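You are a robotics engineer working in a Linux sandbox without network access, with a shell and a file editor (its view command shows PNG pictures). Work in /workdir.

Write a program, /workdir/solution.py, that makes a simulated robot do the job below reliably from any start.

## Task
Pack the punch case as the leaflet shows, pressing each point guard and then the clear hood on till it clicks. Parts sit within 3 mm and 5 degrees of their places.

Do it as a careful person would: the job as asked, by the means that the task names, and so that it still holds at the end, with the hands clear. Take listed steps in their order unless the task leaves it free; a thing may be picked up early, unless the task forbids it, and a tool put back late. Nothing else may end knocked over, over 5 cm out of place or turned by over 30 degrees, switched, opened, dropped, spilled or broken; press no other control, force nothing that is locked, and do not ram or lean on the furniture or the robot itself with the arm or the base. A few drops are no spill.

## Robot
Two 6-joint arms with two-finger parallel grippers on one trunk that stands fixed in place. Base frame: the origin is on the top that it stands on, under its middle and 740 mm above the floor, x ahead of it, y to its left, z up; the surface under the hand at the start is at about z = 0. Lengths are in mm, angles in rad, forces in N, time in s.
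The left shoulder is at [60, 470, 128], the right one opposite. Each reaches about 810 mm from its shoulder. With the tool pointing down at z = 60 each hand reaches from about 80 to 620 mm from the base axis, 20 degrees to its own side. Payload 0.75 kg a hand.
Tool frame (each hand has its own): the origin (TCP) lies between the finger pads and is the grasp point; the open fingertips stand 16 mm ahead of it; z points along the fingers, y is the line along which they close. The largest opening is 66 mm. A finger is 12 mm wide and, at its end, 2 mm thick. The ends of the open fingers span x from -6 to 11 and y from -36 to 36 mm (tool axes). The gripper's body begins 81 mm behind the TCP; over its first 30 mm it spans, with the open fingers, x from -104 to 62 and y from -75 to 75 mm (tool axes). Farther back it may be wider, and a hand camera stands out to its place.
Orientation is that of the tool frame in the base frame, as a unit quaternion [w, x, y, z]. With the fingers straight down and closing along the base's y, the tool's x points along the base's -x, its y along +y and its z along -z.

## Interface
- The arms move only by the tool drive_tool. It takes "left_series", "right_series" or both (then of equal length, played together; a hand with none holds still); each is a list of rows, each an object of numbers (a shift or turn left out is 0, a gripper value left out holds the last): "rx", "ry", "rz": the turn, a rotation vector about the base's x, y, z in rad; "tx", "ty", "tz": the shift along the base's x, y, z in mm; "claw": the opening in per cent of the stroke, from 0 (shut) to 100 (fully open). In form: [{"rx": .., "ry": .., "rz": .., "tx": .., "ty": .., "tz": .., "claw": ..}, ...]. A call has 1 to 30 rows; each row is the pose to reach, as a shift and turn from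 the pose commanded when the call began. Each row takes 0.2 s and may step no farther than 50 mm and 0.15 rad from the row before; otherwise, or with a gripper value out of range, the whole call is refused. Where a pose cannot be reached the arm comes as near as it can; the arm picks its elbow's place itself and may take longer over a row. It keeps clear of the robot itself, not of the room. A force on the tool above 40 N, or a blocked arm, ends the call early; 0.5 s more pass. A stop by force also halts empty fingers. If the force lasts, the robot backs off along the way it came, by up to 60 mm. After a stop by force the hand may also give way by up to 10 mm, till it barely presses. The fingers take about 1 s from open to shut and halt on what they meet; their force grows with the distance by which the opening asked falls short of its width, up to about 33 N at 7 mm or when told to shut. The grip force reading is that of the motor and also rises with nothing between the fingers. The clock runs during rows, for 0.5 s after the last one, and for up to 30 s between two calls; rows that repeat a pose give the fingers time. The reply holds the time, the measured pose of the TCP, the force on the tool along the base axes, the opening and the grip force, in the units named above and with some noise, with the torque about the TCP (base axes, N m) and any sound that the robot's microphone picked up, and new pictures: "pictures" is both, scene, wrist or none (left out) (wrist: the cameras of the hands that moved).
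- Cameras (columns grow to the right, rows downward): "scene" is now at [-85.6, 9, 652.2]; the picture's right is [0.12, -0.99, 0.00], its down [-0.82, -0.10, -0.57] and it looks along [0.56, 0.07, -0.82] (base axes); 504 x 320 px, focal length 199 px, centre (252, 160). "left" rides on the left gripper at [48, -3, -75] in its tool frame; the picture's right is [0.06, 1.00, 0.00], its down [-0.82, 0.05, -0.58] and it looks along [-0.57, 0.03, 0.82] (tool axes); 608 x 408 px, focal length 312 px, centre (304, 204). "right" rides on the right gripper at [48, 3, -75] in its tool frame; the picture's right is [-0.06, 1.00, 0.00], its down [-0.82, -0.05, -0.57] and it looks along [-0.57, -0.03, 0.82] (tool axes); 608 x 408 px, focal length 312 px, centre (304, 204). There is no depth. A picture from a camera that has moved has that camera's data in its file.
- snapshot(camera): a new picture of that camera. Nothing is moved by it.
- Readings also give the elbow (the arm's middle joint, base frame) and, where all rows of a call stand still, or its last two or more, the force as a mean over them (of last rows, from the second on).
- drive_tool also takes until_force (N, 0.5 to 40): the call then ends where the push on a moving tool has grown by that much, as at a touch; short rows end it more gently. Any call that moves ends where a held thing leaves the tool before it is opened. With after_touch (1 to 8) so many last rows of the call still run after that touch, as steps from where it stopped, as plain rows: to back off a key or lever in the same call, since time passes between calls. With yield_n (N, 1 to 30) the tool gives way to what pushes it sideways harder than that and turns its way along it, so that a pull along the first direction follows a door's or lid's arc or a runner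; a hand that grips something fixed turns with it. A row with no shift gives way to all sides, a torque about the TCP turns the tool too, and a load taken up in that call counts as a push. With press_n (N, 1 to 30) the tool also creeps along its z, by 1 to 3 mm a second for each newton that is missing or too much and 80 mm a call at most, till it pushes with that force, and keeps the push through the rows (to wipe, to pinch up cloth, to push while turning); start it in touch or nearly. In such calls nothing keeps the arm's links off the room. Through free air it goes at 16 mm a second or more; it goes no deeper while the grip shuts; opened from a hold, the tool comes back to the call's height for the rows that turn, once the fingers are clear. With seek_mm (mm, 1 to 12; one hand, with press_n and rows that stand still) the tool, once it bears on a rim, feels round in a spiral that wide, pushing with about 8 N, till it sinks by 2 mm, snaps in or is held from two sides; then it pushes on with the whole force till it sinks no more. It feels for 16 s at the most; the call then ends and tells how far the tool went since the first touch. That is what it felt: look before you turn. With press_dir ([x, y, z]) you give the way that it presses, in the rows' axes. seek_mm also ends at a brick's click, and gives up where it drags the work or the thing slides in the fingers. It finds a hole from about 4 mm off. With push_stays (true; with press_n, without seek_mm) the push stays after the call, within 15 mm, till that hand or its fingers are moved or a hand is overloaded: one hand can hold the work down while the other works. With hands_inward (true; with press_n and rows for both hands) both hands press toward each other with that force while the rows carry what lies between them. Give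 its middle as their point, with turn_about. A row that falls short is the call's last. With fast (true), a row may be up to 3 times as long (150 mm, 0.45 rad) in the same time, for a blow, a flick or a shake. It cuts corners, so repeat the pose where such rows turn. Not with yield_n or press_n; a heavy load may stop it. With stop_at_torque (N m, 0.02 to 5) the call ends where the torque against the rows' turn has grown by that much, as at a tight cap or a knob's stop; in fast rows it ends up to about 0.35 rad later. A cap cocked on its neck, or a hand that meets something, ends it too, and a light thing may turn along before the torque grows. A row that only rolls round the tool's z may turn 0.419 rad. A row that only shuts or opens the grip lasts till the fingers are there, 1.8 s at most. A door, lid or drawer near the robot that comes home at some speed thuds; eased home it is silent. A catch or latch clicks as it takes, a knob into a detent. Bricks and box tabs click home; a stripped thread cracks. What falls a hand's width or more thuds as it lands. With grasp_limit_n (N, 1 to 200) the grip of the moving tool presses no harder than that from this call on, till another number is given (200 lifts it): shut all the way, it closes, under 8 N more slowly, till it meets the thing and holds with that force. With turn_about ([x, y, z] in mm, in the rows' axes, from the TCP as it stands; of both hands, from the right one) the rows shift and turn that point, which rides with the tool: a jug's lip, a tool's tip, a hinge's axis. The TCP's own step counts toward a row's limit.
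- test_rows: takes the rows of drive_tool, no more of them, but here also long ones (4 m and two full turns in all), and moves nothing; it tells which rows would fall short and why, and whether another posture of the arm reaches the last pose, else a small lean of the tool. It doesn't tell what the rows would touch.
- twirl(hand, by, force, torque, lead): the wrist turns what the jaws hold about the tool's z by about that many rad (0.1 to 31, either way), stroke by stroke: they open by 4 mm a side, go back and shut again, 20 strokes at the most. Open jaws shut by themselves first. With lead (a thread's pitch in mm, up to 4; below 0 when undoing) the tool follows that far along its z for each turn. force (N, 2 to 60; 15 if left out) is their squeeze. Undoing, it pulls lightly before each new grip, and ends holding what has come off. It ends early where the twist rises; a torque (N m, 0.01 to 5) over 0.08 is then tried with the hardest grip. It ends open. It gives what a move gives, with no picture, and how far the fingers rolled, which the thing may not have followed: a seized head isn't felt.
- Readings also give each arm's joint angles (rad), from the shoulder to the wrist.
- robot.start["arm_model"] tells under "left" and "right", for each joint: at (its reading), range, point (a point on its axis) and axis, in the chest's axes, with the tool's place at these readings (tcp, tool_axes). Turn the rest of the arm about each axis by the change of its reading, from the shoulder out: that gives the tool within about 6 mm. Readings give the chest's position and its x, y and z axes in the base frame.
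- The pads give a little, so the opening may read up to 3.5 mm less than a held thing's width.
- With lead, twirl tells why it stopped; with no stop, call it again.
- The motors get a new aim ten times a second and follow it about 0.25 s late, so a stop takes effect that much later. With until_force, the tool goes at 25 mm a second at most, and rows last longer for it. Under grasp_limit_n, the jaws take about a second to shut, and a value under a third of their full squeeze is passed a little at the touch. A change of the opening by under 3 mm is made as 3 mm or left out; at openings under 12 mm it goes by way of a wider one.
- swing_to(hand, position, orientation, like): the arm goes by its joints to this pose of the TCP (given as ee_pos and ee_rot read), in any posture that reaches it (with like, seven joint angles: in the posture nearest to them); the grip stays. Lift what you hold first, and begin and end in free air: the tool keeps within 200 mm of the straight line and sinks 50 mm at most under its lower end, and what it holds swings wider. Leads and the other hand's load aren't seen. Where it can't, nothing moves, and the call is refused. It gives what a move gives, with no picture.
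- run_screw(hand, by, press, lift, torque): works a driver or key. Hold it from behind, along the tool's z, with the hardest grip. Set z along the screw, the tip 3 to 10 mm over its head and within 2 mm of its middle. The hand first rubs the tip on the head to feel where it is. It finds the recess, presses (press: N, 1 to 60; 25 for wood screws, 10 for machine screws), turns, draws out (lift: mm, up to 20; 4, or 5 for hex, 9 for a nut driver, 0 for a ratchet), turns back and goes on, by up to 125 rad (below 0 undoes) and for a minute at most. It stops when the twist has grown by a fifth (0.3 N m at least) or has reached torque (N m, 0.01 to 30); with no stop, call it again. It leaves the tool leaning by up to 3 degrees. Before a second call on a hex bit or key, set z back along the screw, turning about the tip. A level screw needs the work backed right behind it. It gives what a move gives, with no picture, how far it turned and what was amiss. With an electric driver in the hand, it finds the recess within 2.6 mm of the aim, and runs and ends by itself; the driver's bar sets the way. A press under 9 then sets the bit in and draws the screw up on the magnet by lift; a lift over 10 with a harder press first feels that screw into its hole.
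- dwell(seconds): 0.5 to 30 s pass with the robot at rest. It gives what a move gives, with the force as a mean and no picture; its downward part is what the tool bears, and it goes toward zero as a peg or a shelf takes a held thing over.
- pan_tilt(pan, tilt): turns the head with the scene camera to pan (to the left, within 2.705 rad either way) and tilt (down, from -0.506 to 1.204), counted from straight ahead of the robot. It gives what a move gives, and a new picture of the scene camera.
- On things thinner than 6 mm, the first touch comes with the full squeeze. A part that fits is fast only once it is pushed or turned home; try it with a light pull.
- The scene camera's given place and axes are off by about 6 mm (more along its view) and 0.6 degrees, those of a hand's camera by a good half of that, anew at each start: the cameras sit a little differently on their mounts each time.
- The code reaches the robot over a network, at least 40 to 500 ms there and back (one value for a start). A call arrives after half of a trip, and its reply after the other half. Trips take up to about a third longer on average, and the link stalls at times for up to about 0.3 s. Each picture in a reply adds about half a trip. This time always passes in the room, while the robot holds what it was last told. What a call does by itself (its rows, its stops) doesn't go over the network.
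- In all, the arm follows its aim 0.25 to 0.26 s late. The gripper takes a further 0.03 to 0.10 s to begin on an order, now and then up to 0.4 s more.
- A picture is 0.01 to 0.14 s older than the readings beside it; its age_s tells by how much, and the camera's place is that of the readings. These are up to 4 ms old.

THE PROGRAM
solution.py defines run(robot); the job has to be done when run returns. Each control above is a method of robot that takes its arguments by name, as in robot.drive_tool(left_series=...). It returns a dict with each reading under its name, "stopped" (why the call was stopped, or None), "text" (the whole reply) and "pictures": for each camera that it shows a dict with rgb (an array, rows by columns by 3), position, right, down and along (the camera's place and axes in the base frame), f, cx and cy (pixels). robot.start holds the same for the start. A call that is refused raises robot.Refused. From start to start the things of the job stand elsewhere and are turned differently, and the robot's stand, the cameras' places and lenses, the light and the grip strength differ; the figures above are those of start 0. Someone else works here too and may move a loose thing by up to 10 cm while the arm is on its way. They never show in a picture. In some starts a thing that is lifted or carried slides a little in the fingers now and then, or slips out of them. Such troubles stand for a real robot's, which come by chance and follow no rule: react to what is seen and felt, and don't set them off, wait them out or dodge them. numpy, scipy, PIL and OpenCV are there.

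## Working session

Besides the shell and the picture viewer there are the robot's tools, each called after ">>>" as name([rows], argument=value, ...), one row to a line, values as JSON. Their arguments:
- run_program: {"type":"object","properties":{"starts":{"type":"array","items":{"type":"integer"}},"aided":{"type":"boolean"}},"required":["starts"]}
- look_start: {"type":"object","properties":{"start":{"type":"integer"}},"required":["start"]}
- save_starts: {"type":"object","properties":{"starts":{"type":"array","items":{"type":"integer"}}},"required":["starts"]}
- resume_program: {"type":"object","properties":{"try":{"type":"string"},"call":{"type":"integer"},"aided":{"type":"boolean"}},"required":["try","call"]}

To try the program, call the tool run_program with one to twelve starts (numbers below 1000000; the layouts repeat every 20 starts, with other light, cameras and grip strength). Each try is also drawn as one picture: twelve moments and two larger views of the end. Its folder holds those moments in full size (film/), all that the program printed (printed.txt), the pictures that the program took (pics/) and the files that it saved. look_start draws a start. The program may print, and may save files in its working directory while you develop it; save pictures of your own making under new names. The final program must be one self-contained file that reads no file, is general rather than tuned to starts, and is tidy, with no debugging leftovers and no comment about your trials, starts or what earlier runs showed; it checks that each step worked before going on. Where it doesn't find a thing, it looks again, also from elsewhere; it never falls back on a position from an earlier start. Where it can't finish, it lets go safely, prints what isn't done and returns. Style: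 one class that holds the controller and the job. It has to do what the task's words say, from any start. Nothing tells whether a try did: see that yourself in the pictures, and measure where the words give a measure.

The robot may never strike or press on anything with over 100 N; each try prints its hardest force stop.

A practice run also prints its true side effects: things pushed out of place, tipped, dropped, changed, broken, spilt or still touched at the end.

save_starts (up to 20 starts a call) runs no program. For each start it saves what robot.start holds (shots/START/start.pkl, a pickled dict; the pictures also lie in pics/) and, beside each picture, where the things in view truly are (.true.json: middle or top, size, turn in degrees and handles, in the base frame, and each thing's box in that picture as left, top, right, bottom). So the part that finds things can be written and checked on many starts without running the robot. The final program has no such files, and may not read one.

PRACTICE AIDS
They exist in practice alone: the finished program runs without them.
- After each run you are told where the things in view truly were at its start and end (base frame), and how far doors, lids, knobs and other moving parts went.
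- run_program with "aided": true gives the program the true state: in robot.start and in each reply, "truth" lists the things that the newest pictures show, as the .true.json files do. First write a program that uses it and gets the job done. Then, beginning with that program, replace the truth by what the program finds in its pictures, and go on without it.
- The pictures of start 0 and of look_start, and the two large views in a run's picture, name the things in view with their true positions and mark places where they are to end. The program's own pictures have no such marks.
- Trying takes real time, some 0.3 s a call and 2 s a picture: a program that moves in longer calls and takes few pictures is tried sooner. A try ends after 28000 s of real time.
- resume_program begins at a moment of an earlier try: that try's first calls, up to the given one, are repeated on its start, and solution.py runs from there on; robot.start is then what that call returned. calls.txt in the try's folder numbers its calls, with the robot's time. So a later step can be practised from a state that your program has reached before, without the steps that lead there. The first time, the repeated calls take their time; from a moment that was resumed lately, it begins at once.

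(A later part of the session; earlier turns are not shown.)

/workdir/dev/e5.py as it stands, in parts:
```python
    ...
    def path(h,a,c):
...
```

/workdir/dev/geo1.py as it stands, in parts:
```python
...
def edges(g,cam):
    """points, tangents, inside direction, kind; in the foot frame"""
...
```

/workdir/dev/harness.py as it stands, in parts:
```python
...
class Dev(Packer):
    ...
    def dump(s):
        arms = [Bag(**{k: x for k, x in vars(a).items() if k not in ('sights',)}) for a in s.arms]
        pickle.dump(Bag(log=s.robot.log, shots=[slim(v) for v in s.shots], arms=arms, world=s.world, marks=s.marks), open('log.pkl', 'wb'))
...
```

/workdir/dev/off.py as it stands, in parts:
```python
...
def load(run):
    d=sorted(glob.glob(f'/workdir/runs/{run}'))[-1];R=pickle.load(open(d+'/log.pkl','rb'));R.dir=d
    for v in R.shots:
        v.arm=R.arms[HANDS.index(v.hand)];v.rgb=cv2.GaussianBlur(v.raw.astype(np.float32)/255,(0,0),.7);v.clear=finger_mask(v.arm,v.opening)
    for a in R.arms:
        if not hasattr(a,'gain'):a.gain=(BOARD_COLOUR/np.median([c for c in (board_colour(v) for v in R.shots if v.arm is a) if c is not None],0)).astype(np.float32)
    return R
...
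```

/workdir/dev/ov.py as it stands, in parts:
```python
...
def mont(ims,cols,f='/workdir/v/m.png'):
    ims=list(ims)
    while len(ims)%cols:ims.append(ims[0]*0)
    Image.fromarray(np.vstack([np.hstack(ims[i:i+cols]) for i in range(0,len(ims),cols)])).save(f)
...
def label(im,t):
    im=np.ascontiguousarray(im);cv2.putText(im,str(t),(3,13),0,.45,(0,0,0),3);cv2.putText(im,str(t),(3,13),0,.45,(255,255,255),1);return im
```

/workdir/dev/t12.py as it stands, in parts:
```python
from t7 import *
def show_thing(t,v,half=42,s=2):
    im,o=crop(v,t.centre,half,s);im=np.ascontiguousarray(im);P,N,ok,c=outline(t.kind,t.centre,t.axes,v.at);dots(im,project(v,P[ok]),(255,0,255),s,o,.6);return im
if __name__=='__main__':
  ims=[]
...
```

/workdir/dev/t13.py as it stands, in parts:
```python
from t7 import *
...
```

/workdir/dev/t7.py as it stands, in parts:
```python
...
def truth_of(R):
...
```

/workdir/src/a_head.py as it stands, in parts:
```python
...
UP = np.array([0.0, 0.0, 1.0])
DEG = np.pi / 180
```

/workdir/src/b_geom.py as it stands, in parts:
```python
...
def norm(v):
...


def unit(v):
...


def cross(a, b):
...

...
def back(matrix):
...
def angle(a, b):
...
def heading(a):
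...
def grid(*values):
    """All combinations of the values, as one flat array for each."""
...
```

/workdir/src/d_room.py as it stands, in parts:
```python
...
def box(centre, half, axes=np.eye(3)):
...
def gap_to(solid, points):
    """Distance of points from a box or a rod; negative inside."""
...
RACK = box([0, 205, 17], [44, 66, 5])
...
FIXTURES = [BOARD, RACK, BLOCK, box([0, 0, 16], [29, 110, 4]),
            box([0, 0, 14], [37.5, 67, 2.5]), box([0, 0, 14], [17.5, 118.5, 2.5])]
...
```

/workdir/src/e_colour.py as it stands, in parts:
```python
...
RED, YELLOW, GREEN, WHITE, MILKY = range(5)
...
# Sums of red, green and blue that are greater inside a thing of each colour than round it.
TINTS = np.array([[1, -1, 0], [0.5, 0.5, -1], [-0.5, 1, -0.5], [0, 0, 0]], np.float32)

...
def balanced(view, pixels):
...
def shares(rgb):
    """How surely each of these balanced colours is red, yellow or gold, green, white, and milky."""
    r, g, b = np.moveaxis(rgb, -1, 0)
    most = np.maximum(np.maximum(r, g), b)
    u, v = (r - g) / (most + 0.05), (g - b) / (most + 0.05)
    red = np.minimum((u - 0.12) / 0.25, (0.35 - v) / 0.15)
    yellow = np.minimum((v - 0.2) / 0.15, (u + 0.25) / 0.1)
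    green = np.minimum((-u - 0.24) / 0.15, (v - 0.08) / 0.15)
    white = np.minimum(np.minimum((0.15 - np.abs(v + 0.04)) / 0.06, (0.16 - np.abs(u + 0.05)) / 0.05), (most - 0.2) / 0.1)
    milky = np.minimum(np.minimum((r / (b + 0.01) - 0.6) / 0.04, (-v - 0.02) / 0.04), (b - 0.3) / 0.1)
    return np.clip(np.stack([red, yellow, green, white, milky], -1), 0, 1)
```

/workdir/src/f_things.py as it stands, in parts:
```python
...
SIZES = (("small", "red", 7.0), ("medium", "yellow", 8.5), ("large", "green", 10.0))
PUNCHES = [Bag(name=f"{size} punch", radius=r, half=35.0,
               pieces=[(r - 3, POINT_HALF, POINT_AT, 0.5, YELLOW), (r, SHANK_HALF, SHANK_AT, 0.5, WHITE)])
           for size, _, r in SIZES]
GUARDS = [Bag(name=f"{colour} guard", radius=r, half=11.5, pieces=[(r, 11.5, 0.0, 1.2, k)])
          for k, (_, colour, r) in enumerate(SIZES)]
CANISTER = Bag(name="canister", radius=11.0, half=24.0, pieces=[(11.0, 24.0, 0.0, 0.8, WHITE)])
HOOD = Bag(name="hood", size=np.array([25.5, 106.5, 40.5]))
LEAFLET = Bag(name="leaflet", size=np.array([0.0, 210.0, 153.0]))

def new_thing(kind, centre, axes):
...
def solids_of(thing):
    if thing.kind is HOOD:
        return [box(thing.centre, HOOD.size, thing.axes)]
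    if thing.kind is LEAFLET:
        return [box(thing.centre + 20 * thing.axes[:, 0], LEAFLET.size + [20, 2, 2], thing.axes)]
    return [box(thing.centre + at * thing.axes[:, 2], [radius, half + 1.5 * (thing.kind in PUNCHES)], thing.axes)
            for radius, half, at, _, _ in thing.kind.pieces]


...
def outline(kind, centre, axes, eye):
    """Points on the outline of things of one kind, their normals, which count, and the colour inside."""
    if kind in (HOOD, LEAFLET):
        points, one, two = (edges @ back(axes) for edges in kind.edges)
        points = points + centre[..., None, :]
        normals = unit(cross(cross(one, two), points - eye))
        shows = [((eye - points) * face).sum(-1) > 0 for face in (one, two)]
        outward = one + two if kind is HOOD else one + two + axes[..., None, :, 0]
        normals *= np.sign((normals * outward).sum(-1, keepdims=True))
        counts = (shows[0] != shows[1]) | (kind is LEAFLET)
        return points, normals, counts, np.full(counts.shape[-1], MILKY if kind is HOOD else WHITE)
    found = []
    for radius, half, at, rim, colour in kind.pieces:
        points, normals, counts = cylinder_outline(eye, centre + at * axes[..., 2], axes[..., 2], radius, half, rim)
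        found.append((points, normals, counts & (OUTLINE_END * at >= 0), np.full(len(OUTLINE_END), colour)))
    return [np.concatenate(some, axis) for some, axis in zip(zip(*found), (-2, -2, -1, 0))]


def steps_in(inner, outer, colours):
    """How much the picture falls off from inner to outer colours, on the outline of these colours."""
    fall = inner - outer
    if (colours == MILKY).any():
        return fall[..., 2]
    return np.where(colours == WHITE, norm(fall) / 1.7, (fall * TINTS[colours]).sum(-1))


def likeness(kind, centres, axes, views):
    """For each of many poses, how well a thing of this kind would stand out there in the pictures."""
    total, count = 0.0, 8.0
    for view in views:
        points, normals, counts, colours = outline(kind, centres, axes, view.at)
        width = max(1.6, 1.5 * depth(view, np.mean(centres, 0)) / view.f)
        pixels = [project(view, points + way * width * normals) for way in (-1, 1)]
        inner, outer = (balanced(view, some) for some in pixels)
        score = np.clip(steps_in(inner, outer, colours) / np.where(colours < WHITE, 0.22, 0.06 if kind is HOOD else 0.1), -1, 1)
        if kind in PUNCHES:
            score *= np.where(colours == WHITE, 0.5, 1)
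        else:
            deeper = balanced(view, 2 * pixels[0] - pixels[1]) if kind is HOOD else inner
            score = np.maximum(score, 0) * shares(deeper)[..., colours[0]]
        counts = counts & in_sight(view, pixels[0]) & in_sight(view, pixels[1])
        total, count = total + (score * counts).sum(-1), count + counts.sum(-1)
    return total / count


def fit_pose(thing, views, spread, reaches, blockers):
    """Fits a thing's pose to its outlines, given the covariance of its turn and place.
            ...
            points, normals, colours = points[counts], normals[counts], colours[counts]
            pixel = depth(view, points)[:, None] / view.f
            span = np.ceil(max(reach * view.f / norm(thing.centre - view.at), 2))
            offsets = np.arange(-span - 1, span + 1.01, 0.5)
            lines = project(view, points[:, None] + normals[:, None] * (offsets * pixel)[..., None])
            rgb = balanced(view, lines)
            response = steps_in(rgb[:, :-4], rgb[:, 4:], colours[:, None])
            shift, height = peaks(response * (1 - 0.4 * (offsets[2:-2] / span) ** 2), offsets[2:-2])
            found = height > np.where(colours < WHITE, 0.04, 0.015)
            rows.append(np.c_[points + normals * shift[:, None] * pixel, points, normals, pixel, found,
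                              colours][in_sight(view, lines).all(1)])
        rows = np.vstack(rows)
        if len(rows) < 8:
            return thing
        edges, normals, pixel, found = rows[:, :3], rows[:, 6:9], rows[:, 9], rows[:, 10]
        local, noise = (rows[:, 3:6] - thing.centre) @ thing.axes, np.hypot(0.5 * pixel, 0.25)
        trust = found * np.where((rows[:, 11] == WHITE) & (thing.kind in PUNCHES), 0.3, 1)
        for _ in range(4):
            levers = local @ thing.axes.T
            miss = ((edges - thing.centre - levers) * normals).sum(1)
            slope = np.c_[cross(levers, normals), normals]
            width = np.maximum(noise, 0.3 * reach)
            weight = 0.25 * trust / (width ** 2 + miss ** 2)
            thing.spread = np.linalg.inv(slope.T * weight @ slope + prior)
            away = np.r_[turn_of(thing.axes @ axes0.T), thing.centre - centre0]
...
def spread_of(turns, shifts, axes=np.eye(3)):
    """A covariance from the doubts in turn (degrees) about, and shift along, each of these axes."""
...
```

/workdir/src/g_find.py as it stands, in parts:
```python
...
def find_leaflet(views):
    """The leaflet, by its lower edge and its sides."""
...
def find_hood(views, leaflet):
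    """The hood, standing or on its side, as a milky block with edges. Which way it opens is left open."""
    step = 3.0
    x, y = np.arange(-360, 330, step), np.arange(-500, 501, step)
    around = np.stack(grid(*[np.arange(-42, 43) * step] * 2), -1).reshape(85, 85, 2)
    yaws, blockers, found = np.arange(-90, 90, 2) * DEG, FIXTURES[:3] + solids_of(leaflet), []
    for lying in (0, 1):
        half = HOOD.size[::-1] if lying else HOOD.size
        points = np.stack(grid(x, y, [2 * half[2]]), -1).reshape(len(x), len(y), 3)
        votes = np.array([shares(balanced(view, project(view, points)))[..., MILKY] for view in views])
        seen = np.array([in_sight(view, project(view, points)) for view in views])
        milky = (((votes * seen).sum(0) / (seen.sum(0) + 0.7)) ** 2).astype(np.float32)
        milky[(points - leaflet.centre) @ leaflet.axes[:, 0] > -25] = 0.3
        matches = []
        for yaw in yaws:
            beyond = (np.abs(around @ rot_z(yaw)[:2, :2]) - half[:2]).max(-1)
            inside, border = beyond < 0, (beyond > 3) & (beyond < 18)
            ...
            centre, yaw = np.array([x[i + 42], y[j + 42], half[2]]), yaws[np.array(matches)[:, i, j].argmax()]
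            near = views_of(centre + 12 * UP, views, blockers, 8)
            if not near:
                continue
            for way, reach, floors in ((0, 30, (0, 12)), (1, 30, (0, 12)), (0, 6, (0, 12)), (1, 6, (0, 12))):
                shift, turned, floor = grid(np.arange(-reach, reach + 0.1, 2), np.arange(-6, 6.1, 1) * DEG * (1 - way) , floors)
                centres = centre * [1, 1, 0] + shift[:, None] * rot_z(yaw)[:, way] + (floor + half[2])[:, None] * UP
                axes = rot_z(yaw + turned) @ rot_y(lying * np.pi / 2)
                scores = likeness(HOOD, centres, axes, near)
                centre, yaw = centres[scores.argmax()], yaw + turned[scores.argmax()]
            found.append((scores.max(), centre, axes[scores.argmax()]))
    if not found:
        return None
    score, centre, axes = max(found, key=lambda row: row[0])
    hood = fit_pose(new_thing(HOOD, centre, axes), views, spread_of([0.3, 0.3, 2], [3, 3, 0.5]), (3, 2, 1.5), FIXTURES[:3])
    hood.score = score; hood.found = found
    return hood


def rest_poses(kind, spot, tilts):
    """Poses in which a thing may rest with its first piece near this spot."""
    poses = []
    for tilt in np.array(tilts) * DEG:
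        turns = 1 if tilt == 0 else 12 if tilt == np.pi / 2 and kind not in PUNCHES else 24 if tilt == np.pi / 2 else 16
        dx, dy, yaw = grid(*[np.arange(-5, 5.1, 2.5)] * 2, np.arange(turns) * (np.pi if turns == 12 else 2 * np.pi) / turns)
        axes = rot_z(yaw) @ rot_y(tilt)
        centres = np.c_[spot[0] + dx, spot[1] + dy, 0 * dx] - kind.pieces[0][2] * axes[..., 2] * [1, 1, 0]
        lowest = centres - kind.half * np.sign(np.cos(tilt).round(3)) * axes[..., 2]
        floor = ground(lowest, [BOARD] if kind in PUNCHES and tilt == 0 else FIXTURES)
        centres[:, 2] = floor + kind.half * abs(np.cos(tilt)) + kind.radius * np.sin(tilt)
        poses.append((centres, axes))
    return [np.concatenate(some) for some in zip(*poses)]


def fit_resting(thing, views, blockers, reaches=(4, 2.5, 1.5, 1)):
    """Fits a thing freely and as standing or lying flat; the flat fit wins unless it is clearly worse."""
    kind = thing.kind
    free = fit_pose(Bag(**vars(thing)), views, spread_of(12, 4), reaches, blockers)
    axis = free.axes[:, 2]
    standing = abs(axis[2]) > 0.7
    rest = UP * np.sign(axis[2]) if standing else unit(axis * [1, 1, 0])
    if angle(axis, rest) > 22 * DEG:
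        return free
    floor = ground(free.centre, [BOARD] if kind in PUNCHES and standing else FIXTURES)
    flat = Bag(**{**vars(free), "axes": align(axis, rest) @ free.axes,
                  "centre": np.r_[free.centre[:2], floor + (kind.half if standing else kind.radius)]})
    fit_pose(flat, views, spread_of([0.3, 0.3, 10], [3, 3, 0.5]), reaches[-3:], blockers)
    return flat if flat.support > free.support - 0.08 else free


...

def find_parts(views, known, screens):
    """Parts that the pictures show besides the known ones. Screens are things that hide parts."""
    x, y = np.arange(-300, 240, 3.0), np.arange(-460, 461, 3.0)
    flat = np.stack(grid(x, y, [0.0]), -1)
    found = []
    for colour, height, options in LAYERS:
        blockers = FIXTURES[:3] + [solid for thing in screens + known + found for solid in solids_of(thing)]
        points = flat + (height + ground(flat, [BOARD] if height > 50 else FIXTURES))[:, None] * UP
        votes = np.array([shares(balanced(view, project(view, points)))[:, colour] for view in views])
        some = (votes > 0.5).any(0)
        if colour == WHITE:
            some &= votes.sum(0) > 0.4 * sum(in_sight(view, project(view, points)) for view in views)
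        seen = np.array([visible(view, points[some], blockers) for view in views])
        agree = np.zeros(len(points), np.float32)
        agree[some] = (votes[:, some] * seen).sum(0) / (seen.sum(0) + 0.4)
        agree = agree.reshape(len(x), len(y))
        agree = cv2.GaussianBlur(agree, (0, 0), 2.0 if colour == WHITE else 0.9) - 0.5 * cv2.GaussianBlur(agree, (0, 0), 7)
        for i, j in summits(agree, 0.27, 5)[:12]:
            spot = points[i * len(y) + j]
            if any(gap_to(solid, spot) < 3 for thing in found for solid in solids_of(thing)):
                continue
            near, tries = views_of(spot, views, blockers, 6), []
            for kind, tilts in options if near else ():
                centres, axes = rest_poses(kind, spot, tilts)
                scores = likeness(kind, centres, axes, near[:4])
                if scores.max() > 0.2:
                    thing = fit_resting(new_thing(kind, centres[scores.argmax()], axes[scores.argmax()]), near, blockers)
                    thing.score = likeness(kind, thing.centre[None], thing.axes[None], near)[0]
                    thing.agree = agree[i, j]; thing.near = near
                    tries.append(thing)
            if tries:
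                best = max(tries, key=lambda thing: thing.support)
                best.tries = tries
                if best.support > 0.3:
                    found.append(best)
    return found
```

View /workdir/v/m.png

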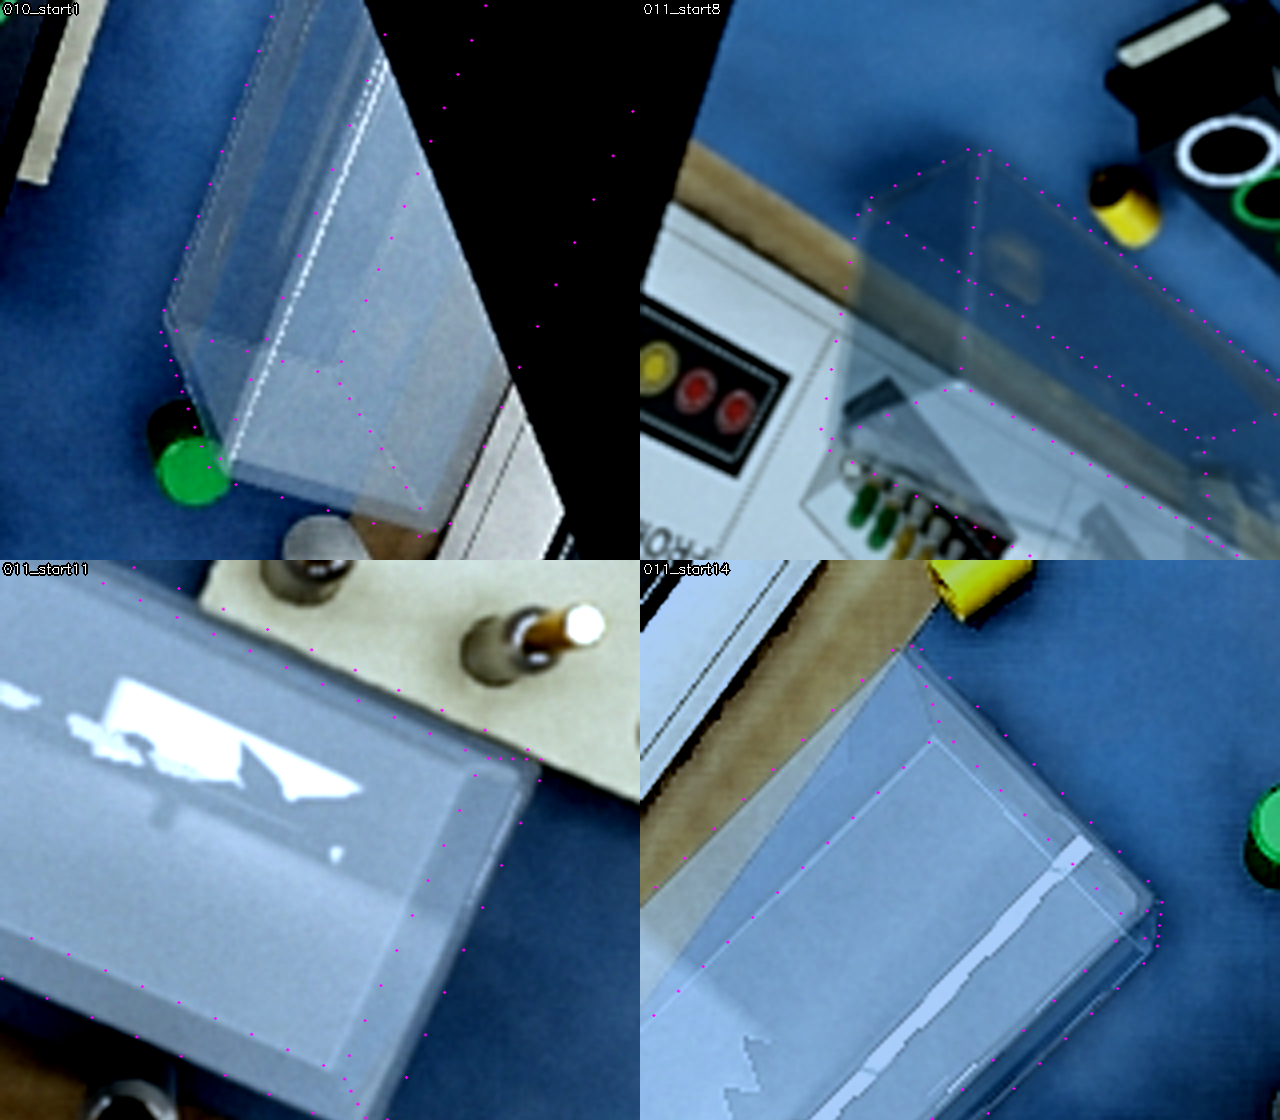

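```bash
cd /workdir && python3 - <<'E'
s=open('src/f_things.py').read()
a=s.index("    if kind in (HOOD, LEAFLET):");b=s.index("    found = []\n    for radius")
s=s[:a]+'''    if kind in (HOOD, LEAFLET):
        points, one, two = (edges @ back(axes) for edges in kind.edges)
        points = points + centre[..., None, :]
        normals = unit(cross(cross(one, two), points - eye))
        if kind is LEAFLET:
            upper, outward = np.ones(points.shape[:-1], bool), one + two + axes[..., None, :, 0]
        else:
            upper = np.maximum(one[..., 2], two[..., 2]) > 0.72
            outward = one * (one[..., 2:] < 0.72) + two * (two[..., 2:] < 0.72)
        normals *= np.sign((normals * outward).sum(-1, keepdims=True))
        shows = [((eye - points) * face).sum(-1) > 0 for face in (one, two)]
        colours = np.where(upper.reshape(-1, upper.shape[-1])[0] & (kind is HOOD), MILKY, WHITE)
        return points, normals, upper | (shows[0] != shows[1]), colours
'''+s[b:]
s=s.replace('''    if (colours == MILKY).any():
        return fall[..., 2]
''','')
s=s.replace('''        score = np.clip(steps_in(inner, outer, colours) / np.where(colours < WHITE, 0.22, 0.06 if kind is HOOD else 0.1), -1, 1)
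        if kind in PUNCHES:
            score *= np.where(colours == WHITE, 0.5, 1)
        else:
            deeper = balanced(view, 2 * pixels[0] - pixels[1]) if kind is HOOD else inner
            score = np.maximum(score, 0) * shares(deeper)[..., colours[0]]
''','''        score = np.clip(steps_in(inner, outer, colours) / np.where(colours < WHITE, 0.22, 0.1), -1, 1)
        score *= np.where(colours == kind.colour, shares(inner)[..., kind.colour], 0.4)
''').replace("np.where((rows[:, 11] == WHITE) & (thing.kind in PUNCHES), 0.3, 1)","np.where(rows[:, 11] == thing.kind.colour, 1, 0.3)")
s=s.replace('radius=r, half=35.0,','radius=r, half=35.0, colour=YELLOW,').replace("radius=r, half=11.5,","radius=r, half=11.5, colour=k,").replace("half=24.0,","half=24.0, colour=WHITE,").replace('name="hood",','name="hood", colour=MILKY,').replace('name="leaflet",','name="leaflet", colour=WHITE,')
open('src/f_things.py','w').write(s)
s=open('src/e_colour.py').read()
s=s.replace("[0, 0, 0]], np.float32)","[0, 0, 0], [0, 0, 1]], np.float32)").replace("(b - 0.3) / 0.1)","(b - 0.45) / 0.12)")
open('src/e_colour.py','w').write(s)
s=open('src/g_find.py').read()
s=s.replace("[2 * half[2]]","[2 * half[2] + 6]").replace('''                scores = likeness(HOOD, centres, axes, near)
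''','''                corners = centres[:, None] + HOOD.edges[0, ::6] @ back(axes)
                free = np.min([gap_to(solid, corners).min(-1) for solid in blockers[1:]], 0) > -4
                scores = likeness(HOOD, centres, axes, near) * free
''')
open('src/g_find.py','w').write(s)
E
cd dev; time python3 t12.py
```

```text
010_start1 hood [ 0.14 -0.46 -1.46] yaw 90.1 -90.0 0.0 0.65 0.28 [(0.28, 1), (0.17, 23), (0.09, 90), (0.0, 36)]
010_start15 hood [ 0.48  1.18 -0.78] yaw 79.6 80.0 90.0 0.67 0.34 [(0.34, 1), (0.2, 21), (0.08, 89), (0.0, 41)]
010_start9 hood [ 0.25  1.33 -1.15] yaw 88.3 -92.0 90.0 0.62 0.36 [(0.36, 3), (0.19, 25), (0.12, 73), (0.0, 106)]
011_start0 hood [ 0.88  0.41 -1.13] yaw 89.6 -90.0 0 0.65 0.29 [(0.29, 2), (0.15, 37), (0.0, 135), (0.0, 150)]
011_start11 hood [ 0.32  0.38 -1.93] yaw 88.6 -91.0 90 0.69 0.45 [(0.45, 1), (0.19, 19), (0.16, 95), (0.16, 132)]
011_start13 hood [-0.02 -0.2  -1.18] yaw 89.9 -90.0 0 0.67 0.34 [(0.34, 1), (0.17, 77), (0.17, 94), (0.17, 29)]
011_start14 hood [ 0.35  1.08 -0.59] yaw 80.9 -99.0 90 0.67 0.41 [(0.41, 1), (0.12, 30), (0.09, 264), (0.07, 102)]
011_start18 hood [ 0.16 -0.08 -1.34] yaw 90.1 -90.0 0 0.67 0.28 [(0.28, 1), (0.14, 49), (0.08, 21), (0.0, 143)]
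011_start3 hood [ 0.28 -0.11 -1.6 ] yaw 90.0 -90.0 0 0.64 0.27 [(0.27, 1), (0.27, 88), (0.2, 47), (0.09, 216)]
011_start8 hood [-0.95  0.3  -0.73] yaw 90.1 -90.0 0 0.61 0.30 [(0.3, 2), (0.17, 50), (0.14, 42), (0.08, 88)]
real	0m42.336s
user	0m42.663s
sys	0m0.858s
```

```bash
cd /workdir && python3 - <<'E'
s=open('src/g_find.py').read()
a=s.index("            found.append((scores.max(), centre, axes");b=s.index("def rest_poses")
s=s[:a]+'''            if scores.max() > 0.12:
                hood = new_thing(HOOD, centre, axes[scores.argmax()])
                found.append(fit_pose(hood, views, spread_of([0.3, 0.3, 2], [3, 3, 0.5]), (3, 2, 1.5), FIXTURES[:3]))
    return max((hood for hood in found if hood.support > 0.45), key=lambda hood: hood.support, default=None)


'''+s[b:]
open('src/g_find.py','w').write(s)
E
cd dev; cat > t16.py <<'E'
from t12 import *
from t13 import true_hood
import os
def scene(run):
    R=load(run);f=R.dir+'/lh2.pkl'
    if not os.path.exists(f):
        L=find_leaflet(R.shots);H=find_hood(R.shots,L);pickle.dump((L.centre,L.axes,H.centre,H.axes),open(f,'wb'))
    a=pickle.load(open(f,'rb'));return R,new_thing(LEAFLET,*a[:2]),new_thing(HOOD,*a[2:])
def tname(n):return n.replace(' point','').replace(' order','').replace('silica gel ','')
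if __name__=='__main__':
  ims=[];allp={}
  for run in sys.argv[1:] or RUNS:
    R,L,H=scene(run);T=[t for t in truth_of(R) if 'guard' in t.name or 'order' in t.name or 'canis' in t.name];t0=time.time()
    F=find_parts(R.shots,[],[L,H]);out=[];E=[];allp[run]=[(f.kind.name,f.centre,f.axes) for f in F]
    for f in F:
        m=[t for t in T if tname(t.name)==f.kind.name and norm(t.c-f.centre)<5];tilt=np.degrees(angle(f.axes[:,2],UP))
        if m:T.remove(m[0]) if 0 else None;m[0].hit=1;E.append(f.centre-m[0].c)
        bad=not m or min(abs(tilt-m[0].tilt),abs(180-tilt-m[0].tilt))>10
        if bad or f.support<.6:
            out.append('%s%s %s t%d sup %.2f sc %.2f ag %.2f n%d'%('BAD ' if bad else '',f.kind.name,f.centre.round(),tilt,f.support,f.score,f.agree,len(f.near)))
            for v in (f.near*2)[:2]:ims.append(label(show_thing(f,v),(run[9:],f.kind.name[:9],int(bad))))
    print(run,len(F),'t %.1f'%(time.time()-t0),'maxerr',np.abs(E).max(0),'MISSED',[(t.name,t.c) for t in T if not hasattr(t,'hit')]);print('   '+'\n   '.join(out))
  mont(ims[:48],8);pickle.dump(allp,open('/workdir/v/parts.pkl','wb'))
E
time python3 t16.py
```

```text
010_start1 27 t 6.7 maxerr [0.29 0.41 0.96] MISSED []
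   BAD red guard [ 0. 57. 47.] t91 sup 0.39 sc 0.31 ag 0.43 n6
   BAD red guard [-1. 88. 49.] t89 sup 0.34 sc 0.35 ag 0.43 n6
   BAD red guard [ 0. 63. 53.] t0 sup 0.31 sc 0.26 ag 0.41 n6
   BAD yellow guard [ 3.  6. 51.] t42 sup 0.32 sc 0.21 ag 0.36 n6
   BAD large punch [-0.  6. 46.] t89 sup 0.44 sc 0.27 ag 0.32 n6
   BAD canister [-200.   31.   19.] t60 sup 0.38 sc 0.39 ag 0.71 n6
   BAD canister [ 188. -202.   19.] t57 sup 0.56 sc 0.64 ag 0.65 n6
   BAD canister [189.  43.  23.] t60 sup 0.47 sc 0.47 ag 0.63 n2
   BAD canister [182. -91.  23.] t55 sup 0.38 sc 0.39 ag 0.61 n4
   BAD canister [183. 159.  22.] t59 sup 0.49 sc 0.49 ag 0.58 n6
   BAD canister [  6. 150.  26.] t93 sup 0.56 sc 0.57 ag 0.55 n6
   BAD canister [-27. 184.  33.] t89 sup 0.31 sc 0.41 ag 0.55 n6
   BAD canister [187.   2.  11.] t89 sup 0.48 sc 0.41 ag 0.53 n2
   BAD canister [  1. 254.  42.] t61 sup 0.38 sc 0.37 ag 0.53 n6
010_start15 27 t 4.8 maxerr [0.41 0.89 1.02] MISSED []
   BAD red guard [-0. 58. 49.] t89 sup 0.35 sc 0.31 ag 0.41 n6
   BAD red guard [-1. 88. 49.] t89 sup 0.35 sc 0.33 ag 0.34 n6
   BAD small punch [218.  25.  35.] t0 sup 0.50 sc 0.21 ag 0.49 n4
   BAD small punch [-14.  27.  49.] t90 sup 0.37 sc 0.23 ag 0.48 n6
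   BAD small punch [-18. -17.  49.] t90 sup 0.33 sc 0.24 ag 0.40 n6
   BAD canister [193. 188.  22.] t62 sup 0.50 sc 0.55 ag 0.70 n5
   BAD canister [ 186. -202.   11.] t90 sup 0.55 sc 0.45 ag 0.66 n6
   BAD canister [193. 125.  19.] t59 sup 0.48 sc 0.57 ag 0.65 n5
   BAD canister [193.  44.  21.] t63 sup 0.44 sc 0.60 ag 0.64 n3
   BAD canister [-34. 231.  28.] t90 sup 0.58 sc 0.47 ag 0.60 n6
   BAD canister [-27. 173.  33.] t89 sup 0.39 sc 0.32 ag 0.58 n6
   BAD canister [ -1. 184.  41.] t54 sup 0.35 sc 0.31 ag 0.58 n6
   BAD canister [  3. 257.  46.] t56 sup 0.34 sc 0.28 ag 0.57 n6
   BAD canister [ -4. 154.  33.] t90 sup 0.35 sc 0.34 ag 0.55 n6
010_start9 24 t 4.8 maxerr [0.55 0.62 0.82] MISSED []
   BAD red guard [-3. 60. 50.] t44 sup 0.33 sc 0.20 ag 0.30 n6
   BAD canister [ 193. -165.   20.] t62 sup 0.47 sc 0.58 ag 0.69 n6
   BAD canister [ 191. -103.   22.] t59 sup 0.49 sc 0.49 ag 0.68 n4
   BAD canister [ 194. -186.   18.] t58 sup 0.52 sc 0.66 ag 0.67 n4
   BAD canister [192. -74.  21.] t57 sup 0.48 sc 0.51 ag 0.66 n5
   BAD canister [190. 127.  22.] t60 sup 0.55 sc 0.52 ag 0.63 n4
   BAD canister [-189.   39.   19.] t61 sup 0.43 sc 0.26 ag 0.61 n4
   BAD canister [185.  12.  21.] t58 sup 0.61 sc 0.47 ag 0.61 n2
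   BAD canister [194. 195.  20.] t57 sup 0.42 sc 0.38 ag 0.60 n4
   BAD canister [ 11. 257.  33.] t89 sup 0.38 sc 0.44 ag 0.58 n6
   BAD canister [196.  52.  23.] t60 sup 0.49 sc 0.41 ag 0.57 n2
011_start0 24 t 5.4 maxerr [0.33 0.35 1.18] MISSED [('silica gel canister', array([ 173., -113.,   20.]))]
   BAD red guard [ 0. 72. 57.] t50 sup 0.32 sc 0.23 ag 0.43 n6
   BAD red guard [-1. 59. 49.] t90 sup 0.36 sc 0.22 ag 0.35 n6
   BAD canister [-248.  -10.   20.] t55 sup 0.44 sc 0.37 ag 0.66 n6
   BAD canister [ 171. -113.   28.] t58 sup 0.61 sc 0.65 ag 0.65 n5
   BAD canister [ 192. -149.   20.] t60 sup 0.50 sc 0.54 ag 0.65 n4
   BAD canister [193. 190.  19.] t60 sup 0.44 sc 0.44 ag 0.64 n4
   BAD canister [ 194. -188.   19.] t61 sup 0.44 sc 0.50 ag 0.63 n3
   BAD canister [198.  43.  11.] t90 sup 0.65 sc 0.50 ag 0.60 n5
   BAD canister [192. 151.  20.] t61 sup 0.53 sc 0.44 ag 0.59 n3
   BAD canister [198. -44.  11.] t90 sup 0.72 sc 0.50 ag 0.58 n3
   BAD canister [198.  90.  11.] t90 sup 0.62 sc 0.44 ag 0.57 n4
   BAD canister [ 18. 260.  27.] t89 sup 0.43 sc 0.52 ag 0.57 n6
011_start11 26 t 7.6 maxerr [0.6  0.54 1.14] MISSED []
   BAD red guard [ 0. 87. 48.] t89 sup 0.36 sc 0.33 ag 0.46 n6
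   BAD red guard [-0. 61. 49.] t89 sup 0.31 sc 0.27 ag 0.45 n6
   BAD green guard [ -5. -42.  56.] t51 sup 0.34 sc 0.21 ag 0.36 n6
   BAD medium punch [-15.  16.  51.] t89 sup 0.33 sc 0.21 ag 0.46 n6
   BAD canister [190. 113.  20.] t60 sup 0.51 sc 0.40 ag 0.65 n4
   BAD canister [190. -45.  22.] t59 sup 0.49 sc 0.57 ag 0.65 n3
   BAD canister [187.  50.  22.] t57 sup 0.54 sc 0.52 ag 0.64 n4
   BAD canister [194.  76.  21.] t60 sup 0.39 sc 0.46 ag 0.64 n4
   BAD canister [192. 186.  20.] t57 sup 0.51 sc 0.53 ag 0.63 n5
   BAD canister [192. -92.  20.] t55 sup 0.39 sc 0.52 ag 0.62 n6
   BAD canister [ 194. -184.   18.] t63 sup 0.51 sc 0.57 ag 0.61 n4
   BAD canister [ 191. -132.   21.] t58 sup 0.44 sc 0.47 ag 0.60 n5
   BAD canister [ 33. 181.  23.] t92 sup 0.63 sc 0.43 ag 0.60 n5
011_start13 26 t 8.0 maxerr [3.15 0.95 1.08] MISSED []
   BAD red guard [-1. 64. 49.] t47 sup 0.38 sc 0.33 ag 0.38 n6
   BAD green guard [ 166. -112.   13.] t49 sup 0.45 sc 0.31 ag 0.79 n3
   BAD yellow guard [-2.  3. 50.] t90 sup 0.34 sc 0.19 ag 0.34 n6
   BAD canister [ 191. -185.   21.] t55 sup 0.42 sc 0.52 ag 0.68 n6
   BAD canister [-183.   36.   21.] t58 sup 0.46 sc 0.27 ag 0.64 n5
   BAD canister [ 191. -142.   20.] t59 sup 0.41 sc 0.49 ag 0.62 n3
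   BAD canister [194. -99.  19.] t61 sup 0.47 sc 0.51 ag 0.62 n3
   BAD canister [192. 158.  20.] t60 sup 0.51 sc 0.49 ag 0.61 n4
   BAD canister [-32. 173.  25.] t97 sup 0.41 sc 0.49 ag 0.58 n6
   BAD canister [ -1. 154.  33.] t89 sup 0.34 sc 0.37 ag 0.58 n6
   BAD canister [198. 202.  23.] t54 sup 0.52 sc 0.42 ag 0.57 n2
   BAD canister [  7. 259.  33.] t90 sup 0.33 sc 0.45 ag 0.57 n6
   BAD canister [-32. 238.  33.] t89 sup 0.39 sc 0.45 ag 0.56 n6
   BAD canister [-43. 313.  21.] t60 sup 0.41 sc 0.28 ag 0.56 n6
011_start14 26 t 7.2 maxerr [0.96 0.2  1.06] MISSED [('large order punch', array([ 75., 332.,  10.]))]
   BAD red guard [ 0. 65. 49.] t45 sup 0.37 sc 0.32 ag 0.50 n6
   BAD red guard [-0. 90. 49.] t90 sup 0.35 sc 0.21 ag 0.35 n6
   BAD large punch [217.  48.  35.] t8 sup 0.32 sc 0.21 ag 0.43 n3
   medium punch [-25. 253.  47.] t0 sup 0.49 sc 0.25 ag 0.39 n6
   BAD small punch [ 72. 332.   7.] t89 sup 0.64 sc 0.36 ag 0.61 n5
   BAD large punch [ 0.  8. 52.] t90 sup 0.37 sc 0.21 ag 0.34 n6
   BAD canister [ 191. -168.   19.] t60 sup 0.45 sc 0.52 ag 0.68 n6
   BAD canister [193. -98.  17.] t63 sup 0.50 sc 0.60 ag 0.66 n5
   BAD canister [196. 207.  16.] t61 sup 0.50 sc 0.58 ag 0.65 n4
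   BAD canister [194.  94.  22.] t60 sup 0.43 sc 0.46 ag 0.63 n3
   BAD canister [199. 136.  11.] t90 sup 0.64 sc 0.41 ag 0.62 n3
   BAD canister [192. -28.  21.] t62 sup 0.50 sc 0.51 ag 0.61 n2
   BAD canister [193.  43.  18.] t65 sup 0.50 sc 0.59 ag 0.60 n2
   BAD canister [ 13. 259.  33.] t89 sup 0.33 sc 0.46 ag 0.58 n6
   BAD canister [ 69. 313.  11.] t89 sup 0.55 sc 0.33 ag 0.55 n6
011_start18 22 t 7.4 maxerr [0.65 0.39 0.91] MISSED []
   BAD canister [ 192. -197.   19.] t60 sup 0.39 sc 0.41 ag 0.65 n5
   BAD canister [194. 186.  11.] t89 sup 0.53 sc 0.33 ag 0.64 n3
   BAD canister [191. 152.  19.] t66 sup 0.58 sc 0.47 ag 0.63 n3
   BAD canister [198.  43.  11.] t90 sup 0.61 sc 0.53 ag 0.61 n4
   BAD canister [191. -35.  20.] t60 sup 0.49 sc 0.40 ag 0.61 n3
   BAD canister [198.  87.  11.] t90 sup 0.57 sc 0.45 ag 0.61 n5
   BAD canister [198.  16.  11.] t90 sup 0.59 sc 0.55 ag 0.60 n4
   BAD canister [ 13. 259.  33.] t89 sup 0.32 sc 0.33 ag 0.58 n6
   BAD canister [  0. 159.  43.] t59 sup 0.33 sc 0.36 ag 0.57 n6
011_start3 21 t 7.8 maxerr [0.37 1.   1.09] MISSED [('silica gel canister', array([ 173., -136.,   20.])), ('yellow point guard', array([168.,  24.,   8.]))]
   BAD yellow guard [168.  28.  14.] t48 sup 0.70 sc 0.53 ag 0.65 n1
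   BAD canister [ 195. -185.   19.] t61 sup 0.55 sc 0.62 ag 0.63 n5
   BAD canister [-246.  -60.   19.] t52 sup 0.43 sc 0.35 ag 0.61 n6
   BAD canister [ 166. -137.   20.] t56 sup 0.55 sc 0.59 ag 0.59 n3
   BAD canister [ 186. -130.   21.] t62 sup 0.55 sc 0.56 ag 0.58 n3
   BAD canister [195. 146.  23.] t64 sup 0.51 sc 0.46 ag 0.58 n5
   BAD canister [190.  88.  21.] t59 sup 0.40 sc 0.36 ag 0.58 n4
   BAD canister [190. -85.  23.] t60 sup 0.41 sc 0.39 ag 0.58 n2
   BAD canister [  26. -316.   11.] t90 sup 0.42 sc 0.26 ag 0.56 n6
   BAD canister [-21. 238.  33.] t90 sup 0.32 sc 0.39 ag 0.56 n6
011_start8 27 t 8.2 maxerr [0.88 0.23 2.45] MISSED []
   BAD red guard [-127. -153.    9.] t63 sup 0.85 sc 0.69 ag 0.87 n6
   BAD red guard [-0. 67. 52.] t46 sup 0.36 sc 0.31 ag 0.52 n6
   BAD red guard [-0. 87. 49.] t90 sup 0.36 sc 0.29 ag 0.37 n6
   BAD small punch [  7. -23.  48.] t90 sup 0.32 sc 0.21 ag 0.45 n6
   BAD yellow guard [ 0. 31. 50.] t90 sup 0.38 sc 0.29 ag 0.41 n6
   BAD small punch [ 3. 32. 49.] t90 sup 0.36 sc 0.26 ag 0.40 n6
   BAD canister [192. 186.  17.] t60 sup 0.47 sc 0.46 ag 0.70 n5
   BAD canister [192. -76.  22.] t65 sup 0.50 sc 0.50 ag 0.66 n5
   BAD canister [ 193. -130.   21.] t64 sup 0.44 sc 0.52 ag 0.65 n6
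   BAD canister [ 192. -195.   18.] t52 sup 0.40 sc 0.47 ag 0.64 n3
   BAD canister [-283.   37.   22.] t55 sup 0.66 sc 0.39 ag 0.60 n3
   BAD canister [192. 107.  11.] t89 sup 0.49 sc 0.37 ag 0.60 n3
   BAD canister [194.  73.  22.] t58 sup 0.50 sc 0.49 ag 0.59 n2
   BAD canister [ -5. 154.  33.] t89 sup 0.35 sc 0.37 ag 0.59 n6
   BAD canister [  3. 253.  43.] t64 sup 0.30 sc 0.35 ag 0.56 n6
real	1m45.768s
user	1m45.385s
sys	0m0.972s
```

```bash
cd /workdir && python3 - <<'E'
s=open('src/f_things.py').read()
s=s.replace("found = height > np.where(colours < WHITE, 0.04, 0.015)","found = np.clip(height / np.where(colours < WHITE, 0.06, 0.03) - 0.4, 0, 1)")
s=s.replace("box(thing.centre + 20 * thing.axes[:, 0], LEAFLET.size + [20, 2, 2], thing.axes)","box(thing.centre + 19 * thing.axes[:, 0], LEAFLET.size + [20, 2, 4], thing.axes)")
open('src/f_things.py','w').write(s)
s=open('src/g_find.py').read()
s=s.replace('''def fit_resting(''','''def can_rest(kind, centres, axes, solids):
    """False for poses in which a part would cut into a solid, or lean on nothing."""
    along, around = grid(np.array([-1, 0, 1]) * kind.half, np.arange(8) * np.pi / 4)
    radius = np.where(along > 0, kind.pieces[0][0], kind.radius)
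    skin = centres[:, None] + (radius[:, None] * heading(around) + along[:, None] * UP) @ back(axes)
    in_rack = (gap_to(RACK, centres - kind.half * axes[..., 2]) < 0) & (axes[:, 2, 2] > 0.95) & (kind in PUNCHES)
    gaps = np.min([gap_to(solid, skin) + 99 * (in_rack[:, None] & (solid is RACK)) for solid in solids], 0)
    rise = axes[:, 2, 2:]
    held_up = np.where(along * rise >= 0, gaps, 99).min(1) < 4
    return (gaps.min(1) > -4) & (held_up | (np.abs(rise[:, 0]) > 0.97) | (np.abs(rise[:, 0]) < 0.2))


def fit_resting(''')
s=s.replace('''    if angle(axis, rest) > 22 * DEG:
        return free
''','')
s=s.replace("return flat if flat.support > free.support - 0.08 else free","leans = can_rest(kind, free.centre[None], free.axes[None], blockers)[0]\n    return free if leans and free.support > flat.support + 0.08 else flat")
s=s.replace('''        blockers = FIXTURES[:3] + [solid for thing in screens + known + found for solid in solids_of(thing)]
''','''        blockers = solids + [solid for thing in found for solid in solids_of(thing)]
''').replace('''def find_parts(views, known, screens):
    """Parts that the pictures show besides the known ones. Screens are things that hide parts."""''','''def find_parts(views, solids):
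    """The parts that the pictures show among the solids that are known."""''')
s=s.replace('''        some = (votes > 0.5).any(0)
''','''        some = (votes > 0.5).any(0)
        some[some] = np.min([gap_to(solid, points[some]) for solid in blockers if solid is not RACK], 0) > (7 if colour == WHITE else 3)
''')
s=s.replace('''                scores = likeness(kind, centres, axes, near[:4])
                if scores.max() > 0.2:''','''                able = can_rest(kind, centres, axes, blockers)
                centres, axes = centres[able], axes[able]
                scores = likeness(kind, centres, axes, near[:4]) if able.any() else np.zeros(1)
                if scores.max() > 0.2:''')
s=s.replace("if best.support > 0.3:","if best.support > 0.4 and can_rest(best.kind, best.centre[None], best.axes[None], blockers)[0]:")
open('src/g_find.py','w').write(s)
E
cd dev; sed -i 's/F=find_parts(R.shots,\[\],\[L,H\])/F=find_parts(R.shots,FIXTURES[:4]+robot_stand(R.world)+solids_of(L)+solids_of(H))/' t16.py; time python3 t16.py
```

```text
010_start1 14 t 9.9 maxerr [0.28 0.43 0.98] MISSED []
   BAD canister [ 26. 253.  46.] t0 sup 0.45 sc 0.46 ag 0.49 n6
010_start15 13 t 9.5 maxerr [0.41 0.89 1.04] MISSED []
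   
010_start9 13 t 8.8 maxerr [0.55 0.62 0.88] MISSED []
   
011_start0 13 t 10.3 maxerr [0.3  0.35 1.2 ] MISSED [('silica gel canister', array([ 173., -113.,   20.]))]
   BAD canister [ 159. -103.   23.] t60 sup 0.49 sc 0.49 ag 0.68 n5
011_start11 13 t 8.9 maxerr [0.6  0.51 1.13] MISSED []
   
011_start13 13 t 8.8 maxerr [2.9  1.33 1.3 ] MISSED [('yellow point guard', array([-69., -95.,  20.]))]
   BAD green guard [ 166. -112.   13.] t51 sup 0.45 sc 0.31 ag 0.79 n3
   BAD yellow guard [-68. -98.  24.] t0 sup 0.54 sc 0.49 ag 0.84 n6
011_start14 14 t 10.1 maxerr [0.6  0.19 1.1 ] MISSED [('large order punch', array([ 75., 332.,  10.]))]
   medium punch [-25. 253.  47.] t0 sup 0.45 sc 0.26 ag 0.39 n6
   BAD small punch [ 71. 332.   7.] t89 sup 0.62 sc 0.36 ag 0.61 n5
   BAD canister [13. 80. 53.] t90 sup 0.46 sc 0.38 ag 0.49 n6
011_start18 13 t 8.8 maxerr [0.65 0.39 0.92] MISSED []
   
011_start3 12 t 8.9 maxerr [0.45 1.05 1.1 ] MISSED [('yellow point guard', array([168.,  24.,   8.]))]
   
011_start8 14 t 9.7 maxerr [0.14 0.41 1.12] MISSED []
   BAD canister [ 33. 186.  22.] t91 sup 0.46 sc 0.48 ag 0.53 n6
real	1m36.028s
user	1m35.013s
sys	0m0.570s
```

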